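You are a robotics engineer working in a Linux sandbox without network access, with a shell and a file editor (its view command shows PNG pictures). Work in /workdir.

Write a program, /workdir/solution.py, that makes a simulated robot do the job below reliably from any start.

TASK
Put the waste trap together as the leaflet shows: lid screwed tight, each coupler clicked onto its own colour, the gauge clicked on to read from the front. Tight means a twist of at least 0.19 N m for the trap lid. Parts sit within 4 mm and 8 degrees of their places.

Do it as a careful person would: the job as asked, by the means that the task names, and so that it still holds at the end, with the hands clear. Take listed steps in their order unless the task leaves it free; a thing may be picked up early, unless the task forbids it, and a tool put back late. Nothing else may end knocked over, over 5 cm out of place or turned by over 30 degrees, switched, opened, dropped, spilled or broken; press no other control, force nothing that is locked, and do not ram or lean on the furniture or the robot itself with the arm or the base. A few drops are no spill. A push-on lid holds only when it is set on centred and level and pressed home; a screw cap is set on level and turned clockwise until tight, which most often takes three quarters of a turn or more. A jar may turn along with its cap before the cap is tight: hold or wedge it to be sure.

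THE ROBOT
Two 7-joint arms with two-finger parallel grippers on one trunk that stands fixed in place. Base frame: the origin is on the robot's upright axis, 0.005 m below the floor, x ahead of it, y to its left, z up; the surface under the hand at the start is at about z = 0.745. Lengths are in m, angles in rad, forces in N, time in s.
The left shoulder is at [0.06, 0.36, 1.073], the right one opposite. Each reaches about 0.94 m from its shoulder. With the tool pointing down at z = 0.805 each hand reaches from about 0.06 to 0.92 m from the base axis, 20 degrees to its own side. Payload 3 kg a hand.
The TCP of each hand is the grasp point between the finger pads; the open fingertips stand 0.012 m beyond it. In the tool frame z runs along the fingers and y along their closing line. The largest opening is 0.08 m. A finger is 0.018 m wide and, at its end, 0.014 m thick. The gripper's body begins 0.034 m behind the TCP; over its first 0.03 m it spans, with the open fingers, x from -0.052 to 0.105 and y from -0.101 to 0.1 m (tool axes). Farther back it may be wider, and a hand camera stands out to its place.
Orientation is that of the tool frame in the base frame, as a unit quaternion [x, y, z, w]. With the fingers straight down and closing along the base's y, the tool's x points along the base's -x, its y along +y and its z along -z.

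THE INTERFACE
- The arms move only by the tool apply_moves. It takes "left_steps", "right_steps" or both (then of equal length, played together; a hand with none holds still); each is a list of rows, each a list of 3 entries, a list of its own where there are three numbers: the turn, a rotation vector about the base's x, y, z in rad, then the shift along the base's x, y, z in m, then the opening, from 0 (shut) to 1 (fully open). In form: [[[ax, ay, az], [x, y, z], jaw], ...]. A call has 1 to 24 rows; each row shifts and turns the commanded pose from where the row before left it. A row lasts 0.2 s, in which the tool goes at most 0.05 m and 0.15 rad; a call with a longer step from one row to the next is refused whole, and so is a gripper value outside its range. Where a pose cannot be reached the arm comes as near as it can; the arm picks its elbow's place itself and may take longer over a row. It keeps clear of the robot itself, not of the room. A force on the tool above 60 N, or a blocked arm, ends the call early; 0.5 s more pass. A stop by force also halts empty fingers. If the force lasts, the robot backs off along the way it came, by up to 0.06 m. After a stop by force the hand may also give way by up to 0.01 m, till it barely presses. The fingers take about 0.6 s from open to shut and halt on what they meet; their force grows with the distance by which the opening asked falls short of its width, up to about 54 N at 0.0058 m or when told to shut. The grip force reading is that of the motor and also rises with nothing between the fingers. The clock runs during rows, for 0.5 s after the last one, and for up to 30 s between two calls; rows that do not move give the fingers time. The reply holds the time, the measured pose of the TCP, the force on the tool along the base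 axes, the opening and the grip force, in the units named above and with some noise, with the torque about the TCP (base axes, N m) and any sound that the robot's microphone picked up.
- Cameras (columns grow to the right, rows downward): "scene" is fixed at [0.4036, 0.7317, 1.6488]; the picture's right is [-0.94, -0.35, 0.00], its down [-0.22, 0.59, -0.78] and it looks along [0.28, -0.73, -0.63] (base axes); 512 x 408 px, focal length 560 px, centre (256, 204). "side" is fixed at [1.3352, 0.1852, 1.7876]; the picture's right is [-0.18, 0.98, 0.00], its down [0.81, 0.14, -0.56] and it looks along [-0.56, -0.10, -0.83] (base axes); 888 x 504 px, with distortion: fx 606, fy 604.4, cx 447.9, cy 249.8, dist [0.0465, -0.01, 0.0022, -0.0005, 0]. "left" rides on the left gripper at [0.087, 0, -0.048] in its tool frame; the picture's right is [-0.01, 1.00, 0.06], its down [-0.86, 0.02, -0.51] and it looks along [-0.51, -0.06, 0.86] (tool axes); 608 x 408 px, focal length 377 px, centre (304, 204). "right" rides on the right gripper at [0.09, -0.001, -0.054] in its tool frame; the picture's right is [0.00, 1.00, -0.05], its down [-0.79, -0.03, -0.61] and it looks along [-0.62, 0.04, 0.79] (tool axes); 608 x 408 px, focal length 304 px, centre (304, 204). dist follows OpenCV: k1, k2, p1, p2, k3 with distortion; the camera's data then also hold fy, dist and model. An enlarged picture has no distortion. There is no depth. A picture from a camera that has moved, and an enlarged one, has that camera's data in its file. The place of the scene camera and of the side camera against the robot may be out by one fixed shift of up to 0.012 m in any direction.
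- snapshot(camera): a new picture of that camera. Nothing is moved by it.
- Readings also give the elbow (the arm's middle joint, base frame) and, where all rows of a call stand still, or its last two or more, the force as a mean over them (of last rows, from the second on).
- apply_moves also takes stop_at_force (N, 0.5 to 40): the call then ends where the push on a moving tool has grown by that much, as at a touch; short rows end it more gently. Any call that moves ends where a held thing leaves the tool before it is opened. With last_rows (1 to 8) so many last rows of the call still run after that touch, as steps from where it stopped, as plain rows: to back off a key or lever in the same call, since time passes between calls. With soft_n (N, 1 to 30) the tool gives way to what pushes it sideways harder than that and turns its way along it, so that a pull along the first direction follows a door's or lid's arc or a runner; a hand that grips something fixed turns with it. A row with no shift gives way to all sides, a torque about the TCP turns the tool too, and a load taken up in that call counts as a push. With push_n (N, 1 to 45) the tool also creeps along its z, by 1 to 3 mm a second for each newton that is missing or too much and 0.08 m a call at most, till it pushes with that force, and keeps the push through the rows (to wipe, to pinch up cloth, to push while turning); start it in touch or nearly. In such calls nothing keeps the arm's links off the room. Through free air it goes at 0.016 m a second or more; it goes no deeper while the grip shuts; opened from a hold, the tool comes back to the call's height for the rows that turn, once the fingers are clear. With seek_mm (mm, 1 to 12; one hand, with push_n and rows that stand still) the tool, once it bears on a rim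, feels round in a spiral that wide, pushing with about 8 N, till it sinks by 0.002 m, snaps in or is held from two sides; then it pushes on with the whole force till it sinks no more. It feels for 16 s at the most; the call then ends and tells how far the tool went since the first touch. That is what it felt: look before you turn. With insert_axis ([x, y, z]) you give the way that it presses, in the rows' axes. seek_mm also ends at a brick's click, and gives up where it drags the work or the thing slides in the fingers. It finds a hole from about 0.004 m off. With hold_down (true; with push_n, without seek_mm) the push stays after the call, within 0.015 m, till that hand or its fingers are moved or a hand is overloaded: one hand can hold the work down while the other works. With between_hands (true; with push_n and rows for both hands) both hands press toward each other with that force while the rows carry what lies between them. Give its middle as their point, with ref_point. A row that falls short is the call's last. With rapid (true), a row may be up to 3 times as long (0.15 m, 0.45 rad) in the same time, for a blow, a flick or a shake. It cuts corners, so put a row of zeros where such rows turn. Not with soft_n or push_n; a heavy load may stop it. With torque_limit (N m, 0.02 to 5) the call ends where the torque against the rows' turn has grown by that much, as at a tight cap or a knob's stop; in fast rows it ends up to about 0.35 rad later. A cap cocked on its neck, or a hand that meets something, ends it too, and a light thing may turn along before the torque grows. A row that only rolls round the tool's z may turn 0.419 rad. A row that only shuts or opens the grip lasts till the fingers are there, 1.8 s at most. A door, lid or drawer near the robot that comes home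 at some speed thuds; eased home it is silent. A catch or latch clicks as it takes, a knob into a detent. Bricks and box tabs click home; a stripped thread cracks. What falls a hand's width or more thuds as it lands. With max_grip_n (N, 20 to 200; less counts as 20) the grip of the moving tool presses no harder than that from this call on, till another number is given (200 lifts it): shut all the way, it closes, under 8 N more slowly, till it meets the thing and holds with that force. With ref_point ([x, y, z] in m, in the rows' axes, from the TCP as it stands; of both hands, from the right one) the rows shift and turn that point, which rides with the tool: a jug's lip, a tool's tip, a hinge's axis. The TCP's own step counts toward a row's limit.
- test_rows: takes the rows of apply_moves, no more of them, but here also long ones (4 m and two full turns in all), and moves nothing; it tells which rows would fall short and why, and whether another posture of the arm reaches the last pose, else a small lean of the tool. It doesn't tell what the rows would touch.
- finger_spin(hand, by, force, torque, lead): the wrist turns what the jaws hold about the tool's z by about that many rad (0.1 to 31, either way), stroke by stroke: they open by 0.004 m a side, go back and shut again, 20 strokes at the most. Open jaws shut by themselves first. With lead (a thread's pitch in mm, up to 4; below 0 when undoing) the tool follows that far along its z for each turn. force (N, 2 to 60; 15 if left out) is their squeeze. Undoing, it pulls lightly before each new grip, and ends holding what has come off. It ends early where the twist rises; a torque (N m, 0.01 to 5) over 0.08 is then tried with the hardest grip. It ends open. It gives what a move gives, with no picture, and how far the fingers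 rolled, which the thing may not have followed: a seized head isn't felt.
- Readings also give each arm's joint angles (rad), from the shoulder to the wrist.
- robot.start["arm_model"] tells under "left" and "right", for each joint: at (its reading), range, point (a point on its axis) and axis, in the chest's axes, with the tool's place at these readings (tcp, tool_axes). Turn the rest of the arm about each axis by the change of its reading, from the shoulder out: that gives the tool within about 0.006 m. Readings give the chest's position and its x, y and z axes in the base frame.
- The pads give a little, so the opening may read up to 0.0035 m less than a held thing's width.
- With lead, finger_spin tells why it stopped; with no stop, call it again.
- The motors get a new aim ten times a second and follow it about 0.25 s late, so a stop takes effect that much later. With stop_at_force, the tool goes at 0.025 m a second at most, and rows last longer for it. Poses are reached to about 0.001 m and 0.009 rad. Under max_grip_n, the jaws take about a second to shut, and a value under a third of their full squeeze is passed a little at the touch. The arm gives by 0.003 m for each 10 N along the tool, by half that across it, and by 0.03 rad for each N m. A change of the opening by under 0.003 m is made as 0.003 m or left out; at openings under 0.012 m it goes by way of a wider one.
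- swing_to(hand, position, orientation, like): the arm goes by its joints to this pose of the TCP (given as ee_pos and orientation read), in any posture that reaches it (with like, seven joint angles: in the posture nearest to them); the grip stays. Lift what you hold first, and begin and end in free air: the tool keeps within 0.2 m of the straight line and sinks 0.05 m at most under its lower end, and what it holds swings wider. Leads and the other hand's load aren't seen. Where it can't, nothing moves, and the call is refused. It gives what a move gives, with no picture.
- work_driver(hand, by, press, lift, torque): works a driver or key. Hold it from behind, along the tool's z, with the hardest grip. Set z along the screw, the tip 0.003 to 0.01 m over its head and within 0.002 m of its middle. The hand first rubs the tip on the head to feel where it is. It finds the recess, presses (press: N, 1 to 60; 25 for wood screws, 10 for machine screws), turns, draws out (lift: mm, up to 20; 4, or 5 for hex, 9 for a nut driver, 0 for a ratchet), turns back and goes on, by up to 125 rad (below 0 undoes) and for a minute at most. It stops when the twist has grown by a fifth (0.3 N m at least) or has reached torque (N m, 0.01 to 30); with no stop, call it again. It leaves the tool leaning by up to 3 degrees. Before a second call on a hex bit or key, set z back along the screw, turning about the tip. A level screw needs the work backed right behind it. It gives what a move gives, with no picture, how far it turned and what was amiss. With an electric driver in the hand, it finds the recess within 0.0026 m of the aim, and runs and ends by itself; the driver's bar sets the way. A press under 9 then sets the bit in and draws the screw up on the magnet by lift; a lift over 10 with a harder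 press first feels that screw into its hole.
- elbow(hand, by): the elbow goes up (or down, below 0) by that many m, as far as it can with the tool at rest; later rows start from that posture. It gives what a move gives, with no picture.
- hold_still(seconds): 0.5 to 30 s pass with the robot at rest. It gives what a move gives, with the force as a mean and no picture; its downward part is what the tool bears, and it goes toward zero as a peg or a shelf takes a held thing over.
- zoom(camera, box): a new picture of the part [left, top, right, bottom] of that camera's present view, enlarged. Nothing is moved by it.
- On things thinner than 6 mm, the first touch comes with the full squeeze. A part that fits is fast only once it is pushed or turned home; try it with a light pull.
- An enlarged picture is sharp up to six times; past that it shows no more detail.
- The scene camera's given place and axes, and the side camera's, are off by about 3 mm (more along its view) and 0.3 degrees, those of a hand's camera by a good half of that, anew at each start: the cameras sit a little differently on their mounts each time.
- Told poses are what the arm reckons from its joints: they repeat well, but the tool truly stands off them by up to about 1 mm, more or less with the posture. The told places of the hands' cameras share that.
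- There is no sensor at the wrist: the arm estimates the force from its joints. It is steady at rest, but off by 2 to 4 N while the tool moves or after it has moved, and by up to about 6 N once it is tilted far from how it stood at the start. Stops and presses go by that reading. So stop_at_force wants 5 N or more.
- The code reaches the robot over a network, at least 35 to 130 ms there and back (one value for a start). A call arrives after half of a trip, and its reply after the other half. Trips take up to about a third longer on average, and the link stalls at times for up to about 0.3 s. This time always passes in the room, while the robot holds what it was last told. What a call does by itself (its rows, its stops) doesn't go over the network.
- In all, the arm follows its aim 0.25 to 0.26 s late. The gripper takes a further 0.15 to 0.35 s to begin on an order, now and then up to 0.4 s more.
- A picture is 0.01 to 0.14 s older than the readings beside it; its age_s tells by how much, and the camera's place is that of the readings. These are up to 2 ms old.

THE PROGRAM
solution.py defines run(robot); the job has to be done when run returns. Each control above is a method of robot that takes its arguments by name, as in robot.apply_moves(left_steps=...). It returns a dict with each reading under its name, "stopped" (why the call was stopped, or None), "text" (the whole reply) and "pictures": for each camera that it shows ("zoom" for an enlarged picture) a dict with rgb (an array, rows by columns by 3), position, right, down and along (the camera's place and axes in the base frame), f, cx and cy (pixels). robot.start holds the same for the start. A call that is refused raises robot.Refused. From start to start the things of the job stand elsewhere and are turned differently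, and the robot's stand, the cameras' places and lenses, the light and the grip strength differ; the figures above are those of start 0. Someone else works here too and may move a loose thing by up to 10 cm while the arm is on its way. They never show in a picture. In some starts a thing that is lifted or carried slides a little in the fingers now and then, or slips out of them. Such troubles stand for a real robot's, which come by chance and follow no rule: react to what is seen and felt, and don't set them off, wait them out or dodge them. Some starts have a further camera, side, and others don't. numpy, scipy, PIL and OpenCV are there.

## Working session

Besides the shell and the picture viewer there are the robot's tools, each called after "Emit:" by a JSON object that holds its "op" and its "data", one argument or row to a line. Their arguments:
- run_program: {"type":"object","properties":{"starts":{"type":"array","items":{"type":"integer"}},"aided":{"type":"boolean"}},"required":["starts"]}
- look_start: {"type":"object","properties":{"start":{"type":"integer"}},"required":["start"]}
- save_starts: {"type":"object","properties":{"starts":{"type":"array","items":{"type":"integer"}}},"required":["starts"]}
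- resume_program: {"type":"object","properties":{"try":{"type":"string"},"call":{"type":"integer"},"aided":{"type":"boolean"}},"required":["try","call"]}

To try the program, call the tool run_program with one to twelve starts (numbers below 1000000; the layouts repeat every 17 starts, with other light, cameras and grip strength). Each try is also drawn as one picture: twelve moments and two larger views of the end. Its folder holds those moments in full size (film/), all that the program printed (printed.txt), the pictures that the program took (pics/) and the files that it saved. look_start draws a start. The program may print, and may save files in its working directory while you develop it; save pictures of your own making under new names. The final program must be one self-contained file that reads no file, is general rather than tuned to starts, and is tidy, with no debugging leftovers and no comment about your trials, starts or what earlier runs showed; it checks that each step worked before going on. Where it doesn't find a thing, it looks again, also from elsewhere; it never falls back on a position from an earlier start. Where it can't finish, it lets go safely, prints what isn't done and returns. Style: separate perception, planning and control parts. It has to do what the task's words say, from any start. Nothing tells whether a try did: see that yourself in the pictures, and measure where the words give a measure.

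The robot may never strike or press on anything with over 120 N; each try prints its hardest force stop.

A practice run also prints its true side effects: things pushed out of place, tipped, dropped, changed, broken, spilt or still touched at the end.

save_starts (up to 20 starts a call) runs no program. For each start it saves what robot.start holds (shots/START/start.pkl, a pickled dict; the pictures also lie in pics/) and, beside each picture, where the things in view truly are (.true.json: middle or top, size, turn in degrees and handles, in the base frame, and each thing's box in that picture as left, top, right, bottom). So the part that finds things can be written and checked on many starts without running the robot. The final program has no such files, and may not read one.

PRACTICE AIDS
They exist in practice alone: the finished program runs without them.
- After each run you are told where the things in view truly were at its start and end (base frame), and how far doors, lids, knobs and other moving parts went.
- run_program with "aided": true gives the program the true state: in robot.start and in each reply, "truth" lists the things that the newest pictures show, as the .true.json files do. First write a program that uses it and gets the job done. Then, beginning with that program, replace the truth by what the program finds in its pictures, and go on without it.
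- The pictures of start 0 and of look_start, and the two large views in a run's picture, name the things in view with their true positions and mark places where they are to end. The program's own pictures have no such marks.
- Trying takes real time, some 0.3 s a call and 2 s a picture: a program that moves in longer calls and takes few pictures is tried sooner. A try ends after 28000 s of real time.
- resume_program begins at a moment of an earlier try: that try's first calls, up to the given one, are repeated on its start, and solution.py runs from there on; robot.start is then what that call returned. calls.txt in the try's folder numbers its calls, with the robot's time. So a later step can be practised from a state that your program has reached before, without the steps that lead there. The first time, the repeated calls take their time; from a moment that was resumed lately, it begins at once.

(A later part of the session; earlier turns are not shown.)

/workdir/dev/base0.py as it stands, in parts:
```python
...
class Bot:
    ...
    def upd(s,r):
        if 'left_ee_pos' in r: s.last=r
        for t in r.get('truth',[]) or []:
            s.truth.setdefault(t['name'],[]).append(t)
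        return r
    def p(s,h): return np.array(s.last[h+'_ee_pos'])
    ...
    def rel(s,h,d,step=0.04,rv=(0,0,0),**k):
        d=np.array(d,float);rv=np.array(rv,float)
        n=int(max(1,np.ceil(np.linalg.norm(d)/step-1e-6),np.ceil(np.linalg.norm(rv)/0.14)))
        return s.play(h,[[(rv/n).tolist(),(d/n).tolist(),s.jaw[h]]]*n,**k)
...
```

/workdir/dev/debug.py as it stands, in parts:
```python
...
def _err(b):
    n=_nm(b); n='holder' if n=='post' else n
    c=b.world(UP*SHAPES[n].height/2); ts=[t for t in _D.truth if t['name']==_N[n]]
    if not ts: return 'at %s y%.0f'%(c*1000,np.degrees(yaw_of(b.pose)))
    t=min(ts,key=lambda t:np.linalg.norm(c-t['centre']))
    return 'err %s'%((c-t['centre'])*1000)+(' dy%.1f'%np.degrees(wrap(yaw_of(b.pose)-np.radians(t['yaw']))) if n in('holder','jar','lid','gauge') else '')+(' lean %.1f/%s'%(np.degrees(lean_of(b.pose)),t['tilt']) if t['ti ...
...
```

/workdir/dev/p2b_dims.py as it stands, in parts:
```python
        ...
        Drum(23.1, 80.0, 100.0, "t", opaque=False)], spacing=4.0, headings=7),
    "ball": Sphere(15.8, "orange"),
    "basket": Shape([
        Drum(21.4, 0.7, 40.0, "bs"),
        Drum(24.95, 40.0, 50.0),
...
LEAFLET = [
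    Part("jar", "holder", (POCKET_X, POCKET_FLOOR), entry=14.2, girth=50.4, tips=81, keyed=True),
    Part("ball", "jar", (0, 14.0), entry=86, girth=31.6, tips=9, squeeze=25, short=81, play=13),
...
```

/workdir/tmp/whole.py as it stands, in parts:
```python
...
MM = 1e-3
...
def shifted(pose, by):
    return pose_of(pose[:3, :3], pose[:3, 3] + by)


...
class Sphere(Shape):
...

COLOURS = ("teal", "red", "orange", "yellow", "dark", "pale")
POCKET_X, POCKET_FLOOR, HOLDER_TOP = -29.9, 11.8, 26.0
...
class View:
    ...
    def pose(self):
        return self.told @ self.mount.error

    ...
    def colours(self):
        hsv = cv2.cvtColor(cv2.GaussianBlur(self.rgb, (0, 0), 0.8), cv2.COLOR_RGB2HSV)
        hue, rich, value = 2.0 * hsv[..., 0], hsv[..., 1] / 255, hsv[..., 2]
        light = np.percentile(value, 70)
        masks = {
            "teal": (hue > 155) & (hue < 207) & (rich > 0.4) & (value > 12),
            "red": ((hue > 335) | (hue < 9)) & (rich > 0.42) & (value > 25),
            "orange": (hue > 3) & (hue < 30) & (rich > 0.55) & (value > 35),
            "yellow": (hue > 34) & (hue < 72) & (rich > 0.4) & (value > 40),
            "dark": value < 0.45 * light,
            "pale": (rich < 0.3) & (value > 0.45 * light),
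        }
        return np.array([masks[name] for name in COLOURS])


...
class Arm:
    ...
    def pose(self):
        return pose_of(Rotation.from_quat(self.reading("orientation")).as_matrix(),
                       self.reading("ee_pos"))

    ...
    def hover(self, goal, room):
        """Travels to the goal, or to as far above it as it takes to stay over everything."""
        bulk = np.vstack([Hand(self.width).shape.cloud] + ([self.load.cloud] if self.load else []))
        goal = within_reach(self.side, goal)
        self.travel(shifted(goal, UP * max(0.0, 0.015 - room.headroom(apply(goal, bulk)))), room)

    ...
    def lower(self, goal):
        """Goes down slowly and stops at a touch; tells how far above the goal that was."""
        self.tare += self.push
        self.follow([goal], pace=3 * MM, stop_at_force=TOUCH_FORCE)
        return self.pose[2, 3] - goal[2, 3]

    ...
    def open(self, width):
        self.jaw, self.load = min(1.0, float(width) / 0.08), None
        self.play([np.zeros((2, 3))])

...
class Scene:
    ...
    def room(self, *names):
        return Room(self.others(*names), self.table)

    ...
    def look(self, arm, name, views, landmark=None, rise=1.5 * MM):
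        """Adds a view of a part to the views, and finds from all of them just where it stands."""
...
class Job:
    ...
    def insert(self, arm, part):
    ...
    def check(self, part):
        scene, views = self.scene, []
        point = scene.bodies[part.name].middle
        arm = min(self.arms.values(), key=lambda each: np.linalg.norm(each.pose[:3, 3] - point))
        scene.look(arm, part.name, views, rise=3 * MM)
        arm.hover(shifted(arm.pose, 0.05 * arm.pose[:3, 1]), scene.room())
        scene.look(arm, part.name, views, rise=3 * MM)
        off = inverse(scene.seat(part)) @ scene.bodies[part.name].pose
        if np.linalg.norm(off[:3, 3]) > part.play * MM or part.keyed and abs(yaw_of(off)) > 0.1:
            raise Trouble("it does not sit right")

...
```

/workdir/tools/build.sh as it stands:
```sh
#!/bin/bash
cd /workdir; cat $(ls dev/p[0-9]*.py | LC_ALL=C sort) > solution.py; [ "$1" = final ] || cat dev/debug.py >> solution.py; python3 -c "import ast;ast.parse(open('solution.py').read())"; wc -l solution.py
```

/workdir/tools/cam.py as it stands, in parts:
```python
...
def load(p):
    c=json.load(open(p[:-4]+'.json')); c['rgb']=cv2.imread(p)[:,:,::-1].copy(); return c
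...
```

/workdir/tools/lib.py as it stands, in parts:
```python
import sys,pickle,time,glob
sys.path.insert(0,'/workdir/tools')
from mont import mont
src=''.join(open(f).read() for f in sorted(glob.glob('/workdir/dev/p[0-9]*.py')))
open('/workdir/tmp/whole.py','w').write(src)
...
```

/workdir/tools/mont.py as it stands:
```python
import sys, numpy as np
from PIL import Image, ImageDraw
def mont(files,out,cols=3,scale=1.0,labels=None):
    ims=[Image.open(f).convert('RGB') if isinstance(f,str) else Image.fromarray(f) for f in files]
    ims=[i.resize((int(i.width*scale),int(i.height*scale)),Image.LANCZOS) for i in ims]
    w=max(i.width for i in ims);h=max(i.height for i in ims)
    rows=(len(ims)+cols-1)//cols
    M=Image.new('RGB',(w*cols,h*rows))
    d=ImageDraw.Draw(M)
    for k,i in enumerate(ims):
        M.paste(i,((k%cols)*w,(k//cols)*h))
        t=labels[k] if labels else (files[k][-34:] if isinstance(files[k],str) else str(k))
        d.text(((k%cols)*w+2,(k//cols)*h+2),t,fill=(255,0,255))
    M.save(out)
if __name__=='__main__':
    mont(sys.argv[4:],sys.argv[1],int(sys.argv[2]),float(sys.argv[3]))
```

View /workdir/tmp/a.png

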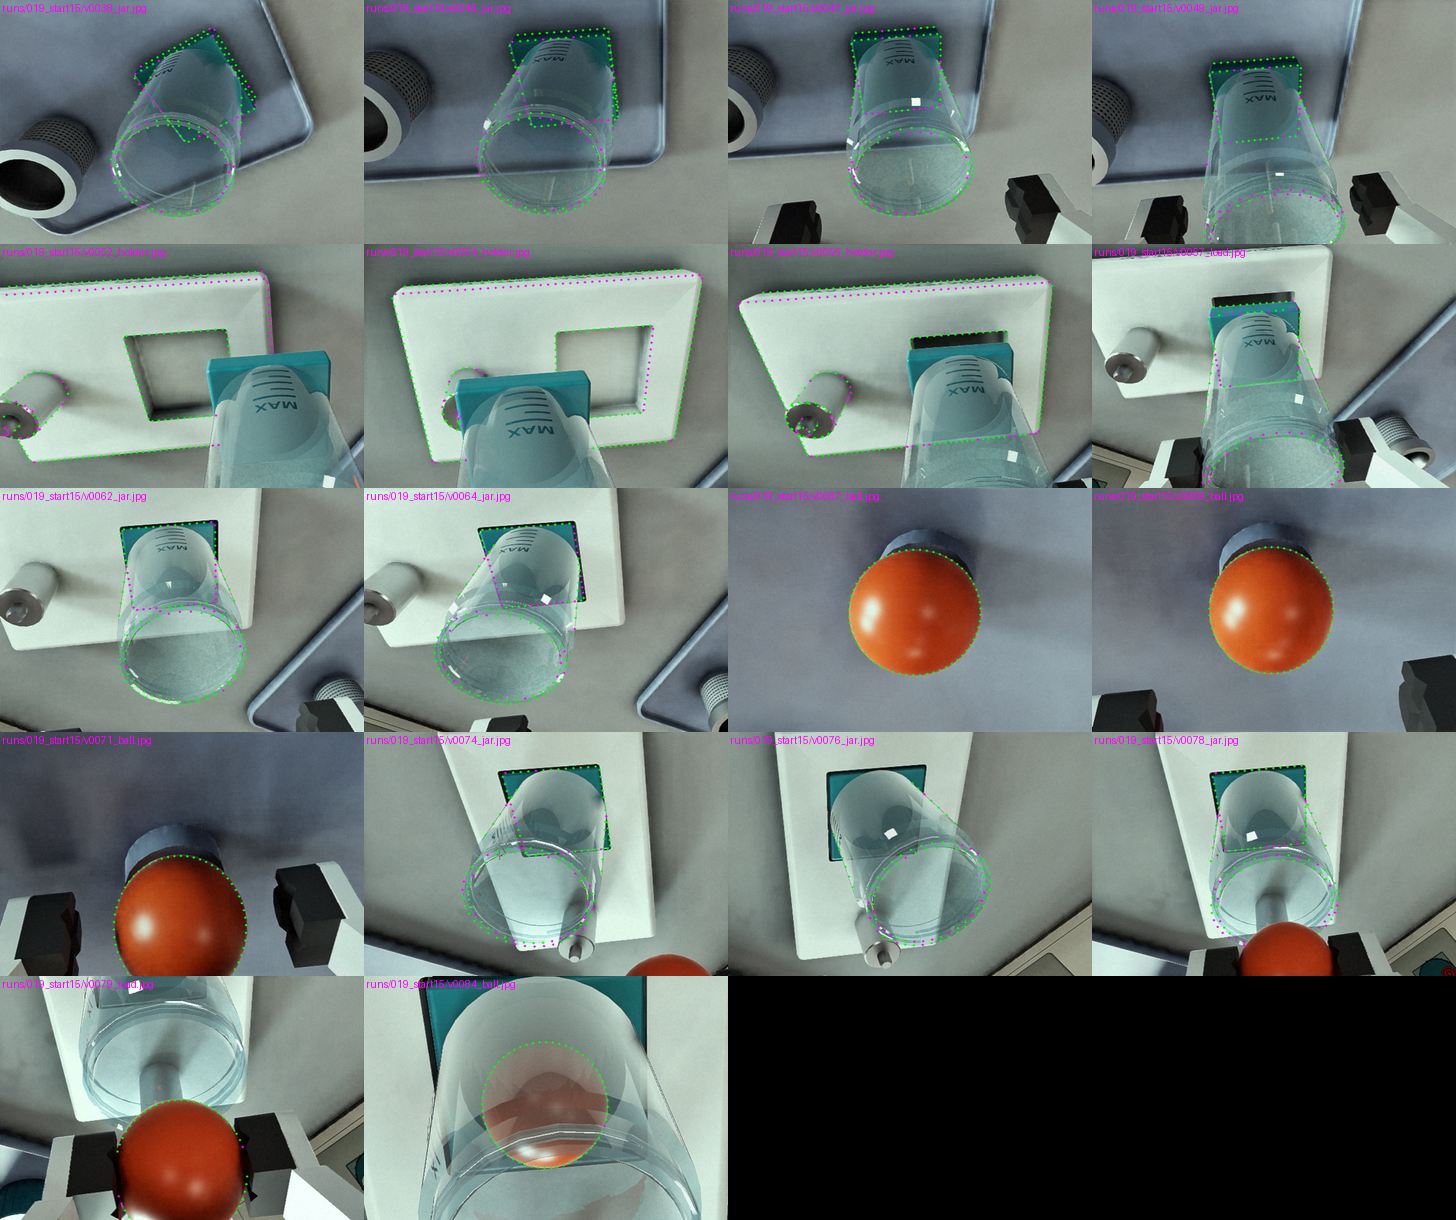

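```bash
cd /workdir; cat > tools/ed.py <<'E'
import glob
def rep(old,new,count=1):
    hits=[f for f in glob.glob('/workdir/dev/p[0-9]*.py')+['/workdir/dev/debug.py'] if old in open(f).read()]
    assert len(hits)==1,(hits,old[:60])
    s=open(hits[0]).read(); assert s.count(old)==count,(s.count(old),old[:60])
    open(hits[0],'w').write(s.replace(old,new))
def between(a,b,new):
    hits=[f for f in glob.glob('/workdir/dev/p[0-9]*.py')+['/workdir/dev/debug.py'] if a in open(f).read()]
    assert len(hits)==1,(hits,a)
    s=open(hits[0]).read(); assert s.count(a)==1,a; i=s.index(a); j=s.index(b,i+1) if b else len(s)
    open(hits[0],'w').write(s[:i]+new+s[j:])
E
python3 - <<'E'
import sys; sys.path.insert(0,'/workdir/tools')
from ed import *
rep('COLOURS = ("teal", "red", "orange", "yellow", "dark", "pale")','COLOURS = ("teal", "red", "orange", "warm", "yellow", "dark", "pale")')
rep('''            "yellow": (hue''','''            "warm": ((hue > 300) | (hue < 60)) & (rich > 0.08),
            "yellow": (hue''')
rep('''    "ball": Sphere(15.8, "orange"),
''','''    "ball": Sphere(15.8, "orange"),
    "ball behind glass": Sphere(15.8, "warm"),
''')
rep('girth=50.4, tips=81','girth=55, tips=70')
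rep('''        self.tare += self.push
''','''        self.tare, self.aim = self.tare + self.push, self.pose[:3, 3]
''')
rep('''        scene.look(arm, part.name, views, rise=3 * MM)
        arm.hover(shifted(arm.pose, 0.05 * arm.pose[:3, 1]), scene.room())
        scene.look(arm, part.name, views, rise=3 * MM)
''','''        landmark = "ball behind glass" if part.name == "ball" else None
        scene.look(arm, part.name, views, landmark, rise=3 * MM)
        arm.hover(shifted(arm.pose, 0.05 * arm.pose[:3, 1]), scene.room())
        scene.look(arm, part.name, views, landmark, rise=3 * MM)
''')
rep("n='holder' if n=='post' else n","n={'post':'holder','ball behind glass':'ball'}.get(n,n)")
E
tools/build.sh
```

```text
1653 solution.py
```

Emit:
{"op": "run_program", "data": {
  "starts": [15,0,13],
  "aided": true
}}

```text
start 15: the program ran to its end; ended at 292 s after 157 calls; force stops 0; side effects: none; picture: runs/020_start15/film.png
truly, at the start (base frame, m): waste trap holder middle [0.748, 0.267, 0.772], turned -43.0 degrees; waste jar middle [0.704, 0.597, 0.791], turned -75.0 degrees; float ball middle [0.599, 0.47, 0.761], turned -78.0 degrees; strainer basket middle [0.725, 0.496, 0.766], turned -78.0 degrees; pleated filter middle [0.578, 0.571, 0.764], turned -78.0 degrees; trap lid middle [0.811, 0.057, 0.759], turned -78.0 degrees; hose coupler middle [0.688, 0.041, 0.757], turned -78.0 degrees; hose coupler middle [0.699, -0.014, 0.757], turned -78.0 degrees; vacuum gauge middle [0.816, -0.042, 0.757], turned -78.0 degrees; jar tray middle [0.652, 0.534, 0.743], turned -78.0 degrees; fittings tray middle [0.762, -0.001, 0.743], turned -78.0 degrees
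truly, at the end (base frame, m): waste trap holder middle [0.748, 0.267, 0.772], turned -43.0 degrees; waste jar middle [0.727, 0.288, 0.799], turned -43.0 degrees; float ball middle [0.724, 0.284, 0.778], turned -141.0 degrees; strainer basket middle [0.729, 0.288, 0.834], turned -95.0 degrees; pleated filter middle [0.73, 0.288, 0.835], turned -105.0 degrees; trap lid middle [0.811, 0.057, 0.759], turned -78.0 degrees; hose coupler middle [0.688, 0.041, 0.757], turned -78.0 degrees; hose coupler middle [0.699, -0.014, 0.757], turned -78.0 degrees; vacuum gauge middle [0.816, -0.042, 0.757], turned -78.0 degrees; jar tray middle [0.652, 0.534, 0.743], turned -78.0 degrees
filter: the filter is not where it was expected
Stopped: the filter is not to be found
mounted ['holder', 'jar', 'ball', 'basket']

start 0: the program ran to its end; ended at 299 s after 143 calls; force stops 0; side effects: none; picture: runs/020_start0/film.png
truly, at the start (base frame, m): waste trap holder middle [0.792, -0.277, 0.779], turned -84.0 degrees; waste jar middle [0.906, 0.067, 0.798], turned -102.0 degrees; float ball middle [0.761, -0.005, 0.769], turned -105.0 degrees; strainer basket middle [0.878, -0.037, 0.774], turned -105.0 degrees; pleated filter middle [0.789, 0.099, 0.771], turned -105.0 degrees; trap lid middle [0.766, -0.467, 0.767], turned -105.0 degrees; hose coupler middle [0.656, -0.428, 0.764], turned -105.0 degrees; hose coupler middle [0.641, -0.486, 0.764], turned -105.0 degrees; vacuum gauge middle [0.726, -0.564, 0.764], turned -105.0 degrees; fittings tray middle [0.699, -0.501, 0.751], turned -105.0 degrees
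truly, at the end (base frame, m): waste trap holder middle [0.792, -0.277, 0.779], turned -84.0 degrees; waste jar middle [0.79, -0.248, 0.806], turned -84.0 degrees; float ball middle [0.787, -0.241, 0.785], turned 78.0 degrees; strainer basket middle [0.878, -0.037, 0.774], turned -105.0 degrees; pleated filter middle [0.789, 0.099, 0.771], turned -105.0 degrees; trap lid middle [0.766, -0.467, 0.767], turned -105.0 degrees; hose coupler middle [0.656, -0.428, 0.764], turned -105.0 degrees; hose coupler middle [0.641, -0.486, 0.764], turned -105.0 degrees; vacuum gauge middle [0.726, -0.564, 0.764], turned -105.0 degrees; fittings tray middle [0.699, -0.501, 0.751], turned -105.0 degrees
ball: the ball is not where it was expected
Stopped: the ball is not to be found
mounted ['holder', 'jar']

start 13: the program ran to its end; ended at 190 s after 71 calls; force stops 0; side effects: trap jar is still touched; picture: runs/020_start13/film.png
truly, at the start (base frame, m): waste trap holder middle [0.821, -0.006, 0.779], turned -80.0 degrees; waste jar middle [0.813, 0.342, 0.8], turned -86.0 degrees; float ball middle [0.69, 0.234, 0.767], turned -89.0 degrees; strainer basket middle [0.816, 0.238, 0.773], turned -89.0 degrees; pleated filter middle [0.688, 0.338, 0.77], turned -89.0 degrees; trap lid middle [0.829, -0.201, 0.766], turned -92.0 degrees; hose coupler middle [0.708, -0.187, 0.763], turned -92.0 degrees; hose coupler middle [0.706, -0.243, 0.763], turned -92.0 degrees; vacuum gauge middle [0.81, -0.3, 0.763], turned -92.0 degrees; jar tray middle [0.752, 0.288, 0.748], turned -89.0 degrees; fittings tray middle [0.769, -0.246, 0.748], turned -92.0 degrees; blue plug middle [0.852, -0.47, 0.749], turned 88.0 degrees
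truly, at the end (base frame, m): waste trap holder middle [0.821, -0.006, 0.779], turned -80.0 degrees; waste jar middle [0.509, 0.505, 1.068], turned 105.0 degrees; float ball middle [0.69, 0.234, 0.767], turned -89.0 degrees; strainer basket middle [0.816, 0.238, 0.773], turned -89.0 degrees; pleated filter middle [0.688, 0.338, 0.77], turned -89.0 degrees; trap lid middle [0.829, -0.201, 0.766], turned -92.0 degrees; hose coupler middle [0.708, -0.187, 0.763], turned -92.0 degrees; hose coupler middle [0.706, -0.243, 0.763], turned -92.0 degrees; vacuum gauge middle [0.81, -0.3, 0.763], turned -92.0 degrees
jar: it does not go in
Stopped: stop
mounted ['holder']
```

```bash
cd /workdir; grep -A30 'PLAN basket' runs/020_start15/log.txt | cut -c1-130 | tail -24; echo; sed -n '12,60p' runs/020_start0/log.txt | cut -c1-130 | grep -v 'look ball [123] e1\|find'; echo; sed -n '12,50p' runs/020_start13/log.txt | cut -c1-200;  python3 tools/mont.py tmp/a.png 4 0.6 $(ls runs/020_start15/v*.jpg | tail -1) $(ls runs/020_start0/v*.jpg | tail -1) $(ls runs/020_start13/v*.jpg | tail -2)
```

```text
91 174s   look jar 2 e0.76 c1.00 last0.80 sh0.59 err [ 0.4 -0.6 -0.1] dy-3.5
93 175s   look jar 3 e0.77 c1.00 last0.80 sh0.39 err [ 0.4 -0.6 -0.1] dy-3.4
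94 175s   load q0.78/0.79 moved [-0.2 -0.5  0. ] err [-0.3  0.2  0.3]
96 181s    lower [1.  0.  4.5] F[-2.3 -0.3 -0.3] tw0.08 w49.0 z861.4 strain[0. 0. 0.]
99 184s   look basket 1 e0.86 c1.00 last0.86 sh1.00 err [ 0.2 -0.6  0.5]
101 185s   look basket 2 e0.82 c1.00 last0.79 sh1.00 err [ 0.4 -0.6 -0.1]
101 185s CHECK basket [0.6 0.6 0.3] yaw -60.0
101 185s PLAN filter left tilt 0.0 cost 0.0 
104 191s   look filter 1 e0.96 c1.00 last0.96 sh1.00 err [ 0.4 -0.3 -0.1]
106 193s   look filter 2 e0.95 c1.00 last0.95 sh1.00 err [ 0.3 -0.2 -0. ]
107 196s    lower [ 0.5 -0.1  0.2] F[-1.5  0.9 -1.1] tw-0.06 w53.0 z787.6 strain[ 0.5 -0.1  0.2]
108 196s   look filter 3 e0.95 c1.00 last0.95 sh1.00 err [ 0.3 -0.2 -0. ]
109 199s    close  F[-0.8  0.6 -2. ] tw-0.15 w32.0 z787.2 strain[ 0.5 -0.2 -0.2]
111 203s   look basket 1 e0.79 c1.00 last0.79 sh1.00 err [ 0.6 -0.6 -0.2]
113 205s   look basket 2 e0.81 c1.00 last0.83 sh1.00 err [ 0.5 -0.5  0. ]
115 207s   look basket 3 e0.80 c1.00 last0.76 sh0.79 err [ 0.4 -0.5  0. ]
116 207s   load q0.84/0.82 moved [-0.2 -0.1  0.1] err [ 0.4 -0.6  0.7]
118 212s    lower [-0.   0.1  1. ] F[-1.5  0.5 -0.3] tw-0.02 w32.0 z870.5 strain[-0.   0.1  1. ]
121 214s TROUBLE the filter is not where it was expected
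121 214s   look filter 1 e0.00 c0.00 last0.00 sh0.00 err [-1.6 -0.5  0.5]
121 214s CHECK filter [-0.  0.  0.] yaw -0.0
125 220s   find filter q0.26 [ 877.7 -193.2  764.3] lean 0
133 234s   find filter q0.22 [ 871.6 -208.2  764.3] lean 0
146 261s   find filter q0.17 [ 880.8 -221.1  764.3] lean 0

43 113s PLAN jar left tilt -0.7 cost 1.3 via [ 705. -105.]
47 124s   look jar 1 e0.92 c0.81 last0.92 sh0.81 err [-0.3  1.5 -3.3] dy-0.4
49 126s   look jar 2 e0.81 c0.74 last0.85 sh0.72 err [-0.4  1.7 -2.2] dy-0.2
50 130s    lower [ 0.1 -0.3  1. ] F[ 0.  -1.6  2.3] tw0.26 w74.1 z830.5 strain[ 0.1 -0.3  1. ]
51 130s   look jar 3 e0.84 c0.79 last0.90 sh0.53 err [-0.4  1.7 -2.1] dy-0.3
52 132s    close  F[-0.1 -1.3  1.9] tw0.23 w54.4 z830.8 strain[ 0.1 -0.4  1.3]
54 136s   load q0.91/0.95 moved [ 0.4  0.4 -0. ] err [-0.4  0.9 -1.8] dy0.0
56 139s    lower [ 0.  -0.4  4.4] F[0.  0.1 1.4] tw0.21 w54.4 z827.2 strain[0. 0. 0.]
59 142s   look jar 1 e0.91 c0.56 last0.87 sh0.77 err [-0.1  0.5 -0.8] dy-0.2
59 142s PLAN jar right tilt 0.0 cost 0.0 
64 155s   look jar 1 e0.70 c0.57 last0.67 sh1.00 err [-0.9 -0.3  0.7] dy-0.2
66 157s   look jar 2 e0.71 c0.73 last0.75 sh1.00 err [-0.6 -0.5  0.4] dy-0.2
67 162s    lower [ 0.   0.1 -0.1] F[-0.2 -0.7  1.2] tw0.09 w74.1 z824.9 strain[ 0.   0.1 -0.1]
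68 162s   look jar 3 e0.71 c0.75 last0.70 sh0.88 err [-0.5 -0.4  0.3] dy-0.2
69 164s    close  F[-0.5 -0.5  1.2] tw0.08 w54.4 z825.0 strain[-0.1  0.2  0. ]
71 166s   look holder 1 e0.66 c0.99 last0.66 sh0.82 err [-0.1  0.  -0.5] dy-0.3
73 168s   look holder 2 e0.71 c0.99 last0.74 sh0.76 err [-0.4  0.2 -0.1] dy-0.3
75 171s   look holder 3 e0.71 c0.99 last0.70 sh0.81 err [-0.4  0.3 -0.1] dy-0.3
76 171s   load q0.61/0.61 moved [-0.1  0.5  0. ] err [-0.8 -0.   0.4] dy-0.4
78 176s    lower [0.7 0.1 4.4] F[-0.9 -0.1  2.1] tw0.19 w54.4 z837.1 strain[0. 0. 0.]
81 178s   look jar 1 e0.65 c1.00 last0.65 sh0.92 err [-1.6  0.5  1. ] dy2.2
83 180s   look jar 2 e0.66 c0.88 last0.66 sh0.78 err [-1.2  0.6  0.5] dy2.6
83 180s CHECK jar [-0.3 -0.   0.4] yaw 2.9
83 180s PLAN ball right tilt -0.1 cost 0.0 
90 195s    lower [ 0.2 -0.4  0.8] F[-0.1 -0.4  1.8] tw-0.15 w50.3 z775.5 strain[ 0.2 -0.4  0.8]
92 198s    close  F[-0.5  0.2  0.8] tw-0.10 w29.2 z775.6 strain[ 0.2 -0.3  0.9]
95 205s   look jar 1 e0.68 c0.75 last0.68 sh0.84 err [-1.3  0.6  0.9] dy2.6
97 207s   look jar 2 e0.78 c1.00 last0.74 sh0.53 err [-0.2  0.2 -0.8] dy2.5
99 209s   look jar 3 e0.71 c1.00 last0.70 sh0.47 err [-0.2  0.5 -4.1] dy2.5
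100 209s   load q1.00/1.00 moved [0.5 0.3 0.1] err [-0.4  0.3 -0.2] lean 0.2/1
102 213s    lower [ 0.4 -0.1  3.4] F[-2.6  0.2  7.3] tw-0.10 w28.9 z867.9 strain[ 0.4 -0.1  3.4]
106 217s TROUBLE the ball is not where it was expected
106 217s   look ball 1 e0.90 c0.17 last0.45 sh1.00 err [ 0.6 -0.4 -0.5] lean 0.0/26
106 217s CHECK ball [-0.  0.  0.] yaw -0.0
142 292s TROUBLE the ball is not to be found
143 299s END pics 58 real 275 cpu 74

34 86s PLAN jar left tilt -0.2 cost 0.2 
39 104s   look jar 1 e0.78 c0.69 last0.78 sh1.00 err [ 0.7 -1.   0.6] dy0.5
41 106s   look jar 2 e0.76 c0.76 last0.76 sh1.00 err [ 0.7 -0.8  0. ] dy0.5
42 110s    lower [-0.2 -0.3  0.9] F[ 0.7 -1.2  0.7] tw0.16 w79.9 z834.7 strain[-0.2 -0.3  0.9]
43 110s   look jar 3 e0.76 c0.84 last0.72 sh0.73 err [ 0.4 -0.7 -0.6] dy0.6
44 113s    close  F[ 0.4 -0.5  0.5] tw0.15 w58.4 z835.0 strain[-0.3 -0.   1.2]
45 116s    ! ['left hand out of reach, approached as far as the arm can: row 12 (row 12: joint 1 at its end (1 is at the shoulder); short by 0.028 m and 0.0 rad)']
46 116s   look holder 1 e0.74 c0.91 last0.74 sh0.86 err [ 0.6 -0.2 -1.8] dy0.2
47 117s    ! ['left hand out of reach, approached as far as the arm can: row 2 (row 2: joint 1 at its end (1 is at the shoulder); short by 0.026 m and 0.035 rad)']
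48 117s   look holder 2 e0.74 c0.91 last0.74 sh0.86 err [ 0.4 -0.4 -2. ] dy0.2
49 119s    ! ['left hand out of reach, approached as far as the arm can: row 2 (row 2: joint 1 at its end (1 is at the shoulder); short by 0.016 m and 0.0 rad)']
50 119s   look holder 3 e0.74 c0.91 last0.74 sh0.86 err [ 0.4 -0.4 -2. ] dy0.2
51 119s   load q0.82/0.87 moved [-0.5  0.3 -0.3] err [-0.2 -0.2 -0.6] dy-0.2
52 121s    ! ['left hand out of reach, approached as far as the arm can: row 1 (row 1: joint 1 at its end (1 is at the shoulder); short by 0.008 m and 0.0 rad)']
54 128s    lower [-1.6 48.5 23.9] F[ 0.7 -0.3  0.7] tw0.09 w58.4 z861.6 strain[-1.6 48.5 23.9]
56 132s    ! ['left hand out of reach, approached as far as the arm can: row 3 (row 3: joint 1 at its end (1 is at the shoulder); short by 0.018 m and 0.017 rad)']
57 132s   look holder 4 e0.74 c0.92 last0.71 sh0.79 err [ 0.6 -0.1 -0.9] dy0.2
58 132s   load q0.80/0.79 moved [-0.3  0.4 -0.3] err [ 0.2 -0.8 -0.9] dy-0.4 lean 1.3/1
59 133s    ! ['left hand out of reach, approached as far as the arm can: row 1 (row 1: joint 1 at its end (1 is at the shoulder); short by 0.008 m and 0.0 rad)']
60 139s    lower [-0.9 51.3 20.7] F[ 1.3 -1.  -1.6] tw0.13 w58.4 z860.0 strain[-0.9 51.3 20.7]
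61 156s    ! ['left hand out of reach, approached as far as the arm can: row 2 (row 2: joint 1 at its end (1 is at the shoulder); short by 0.0 m and 0.0 rad)', 'the left tool went since the first touc
61 156s    seek  F[-0.1  0.2  6.7] tw-0.07 w58.0 z858.4 strain[0.  0.  4.1]
63 158s    ! ['left hand out of reach, approached as far as the arm can: row 2 (row 2: joint 1 at its end (1 is at the shoulder); short by 0.025 m and 0.017 rad)']
64 158s   look holder 5 e0.73 c0.93 last0.72 sh0.75 err [ 0.7  0.1 -0.4] dy0.2
65 158s   load q0.61/0.65 moved [-0.6  0.5 -0.2] err [-0.1  0.1 -2.4] dy2.1 lean 0.9/0
66 160s    ! ['left hand out of reach, approached as far as the arm can: row 1 (row 1: joint 1 at its end (1 is at the shoulder); short by 0.008 m and 0.0 rad)']
67 165s    lower [ 0.4 50.1 18.5] F[ 1.2 -0.6  4.7] tw0.11 w58.0 z858.5 strain[ 0.4 50.1 18.5]
68 182s    ! ['left hand out of reach, approached as far as the arm can: row 2 (row 2: joint 1 at its end (1 is at the shoulder); short by 0.0 m and 0.0 rad)', 'the left tool went since the first touc
68 182s    seek  F[-1.1 -0.8  8.1] tw-0.04 w57.5 z858.1 strain[0.  0.  4.9]
69 183s TROUBLE it does not go in
69 183s TROUBLE stop
71 190s END pics 27 real 216 cpu 52
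```

View /workdir/tmp/a.png

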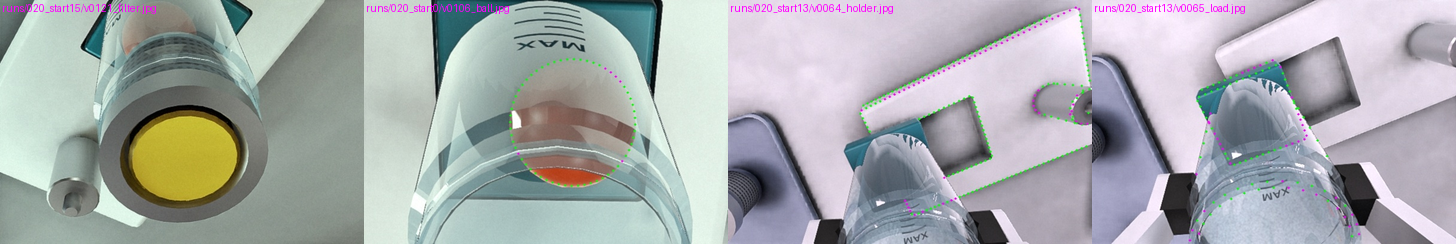

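```bash
cd /workdir; python3 - <<'E'
import pickle
d=pickle.load(open('shots/13/start.pkl','rb'))
for h in('left','right'):
    m=d['arm_model'][h]; print(h,m.keys() if isinstance(m,dict) else type(m))
    for j in m['joints']: print('  ',j)
E
cat dev/base0.py > solution.py; cat >> solution.py <<'E'
def run(robot):
    b=Bot(robot); h='left'; b.jaw[h]=0
    def show(): print(b.p(h),b.last[h+'_joint angles'],b.last[h+'_elbow'],[l for l in b.last['text'].split('\n') if 'reach' in l])
    show()
    print(robot.test_rows(left_steps=[[[0,0,0],[0,-0.05,0.0],0]])['text'][-500:])
    b.upd(robot.elbow(hand=h,by=0.3)); show()
    b.rel(h,[0,-0.05,0]); show()
E
```

```text
left dict_keys(['at', 'range', 'point', 'axis', 'slides', 'tcp', 'tool_axes'])Traceback (most recent call last):
  File "<stdin>", line 5, in <module>
KeyError: 'joints'
```

Emit:
{"op": "resume_program", "data": {
  "try": "020_start13",
  "call": 49
}}

```text
start 13: the program ran to its end; ended at 121 s after 3 calls; force stops 0; side effects: trap jar is still touched; picture: runs/021_start13/film.png
truly, at the start (base frame, m): waste trap holder middle [0.821, -0.006, 0.779], turned -80.0 degrees; waste jar middle [0.813, 0.342, 0.8], turned -86.0 degrees; float ball middle [0.69, 0.234, 0.767], turned -89.0 degrees; strainer basket middle [0.816, 0.238, 0.773], turned -89.0 degrees; pleated filter middle [0.688, 0.338, 0.77], turned -89.0 degrees; trap lid middle [0.829, -0.201, 0.766], turned -92.0 degrees; hose coupler middle [0.708, -0.187, 0.763], turned -92.0 degrees; hose coupler middle [0.706, -0.243, 0.763], turned -92.0 degrees; vacuum gauge middle [0.81, -0.3, 0.763], turned -92.0 degrees; jar tray middle [0.752, 0.288, 0.748], turned -89.0 degrees; fittings tray middle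 [0.769, -0.246, 0.748], turned -92.0 degrees; blue plug middle [0.852, -0.47, 0.749], turned 88.0 degrees
truly, at the end (base frame, m): waste trap holder middle [0.821, -0.006, 0.779], turned -80.0 degrees; waste jar middle [0.807, 0.071, 0.883], turned -81.0 degrees; float ball middle [0.69, 0.234, 0.767], turned -89.0 degrees; strainer basket middle [0.816, 0.238, 0.773], turned -89.0 degrees; pleated filter middle [0.688, 0.338, 0.77], turned -89.0 degrees; trap lid middle [0.829, -0.201, 0.766], turned -92.0 degrees; hose coupler middle [0.708, -0.187, 0.763], turned -92.0 degrees; hose coupler middle [0.706, -0.243, 0.763], turned -92.0 degrees; vacuum gauge middle [0.81, -0.3, 0.763], turned -92.0 degrees; jar tray middle [0.752, 0.288, 0.748], turned -89.0 degrees; waste trap leaflet middle [1.115, -0.069, 0.875], turned -93.0 degrees; fittings tray middle [0.769, -0.246, 0.748], turned -92.0 degrees
[0.8074 0.0708 0.9183] [2.855, -1.511, -1.571, 1.107, -1.634, 1.424, -2.51] [0.386, 0.3699, 1.092] ['left hand out of reach, approached as far as the arm can: row 2 (row 2: joint 1 at its end (1 is at the shoulder); short by 0.016 m and 0.0 rad)']
left hand would fall short: row 1 (row 1: joint 1 at its end (1 is at the shoulder); short by 0.05 m and 0.0 rad; another posture of the arm reaches the last pose)
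[0.8074 0.0707 0.9183] [2.855, -1.492, -1.6, 1.107, -1.602, 1.408, -2.51] [0.3861, 0.37, 1.0959] ['left hand out of reach, approached as far as the arm can: row 1']
[0.8074 0.0708 0.9183] [2.855, -1.492, -1.6, 1.107, -1.602, 1.408, -2.51] [0.3861, 0.37, 1.0959] ['left hand out of reach, approached as far as the arm can: row 1 (row 1: joint 1 at its end (1 is at the shoulder); short by 0.025 m and 0.0 rad)']
```

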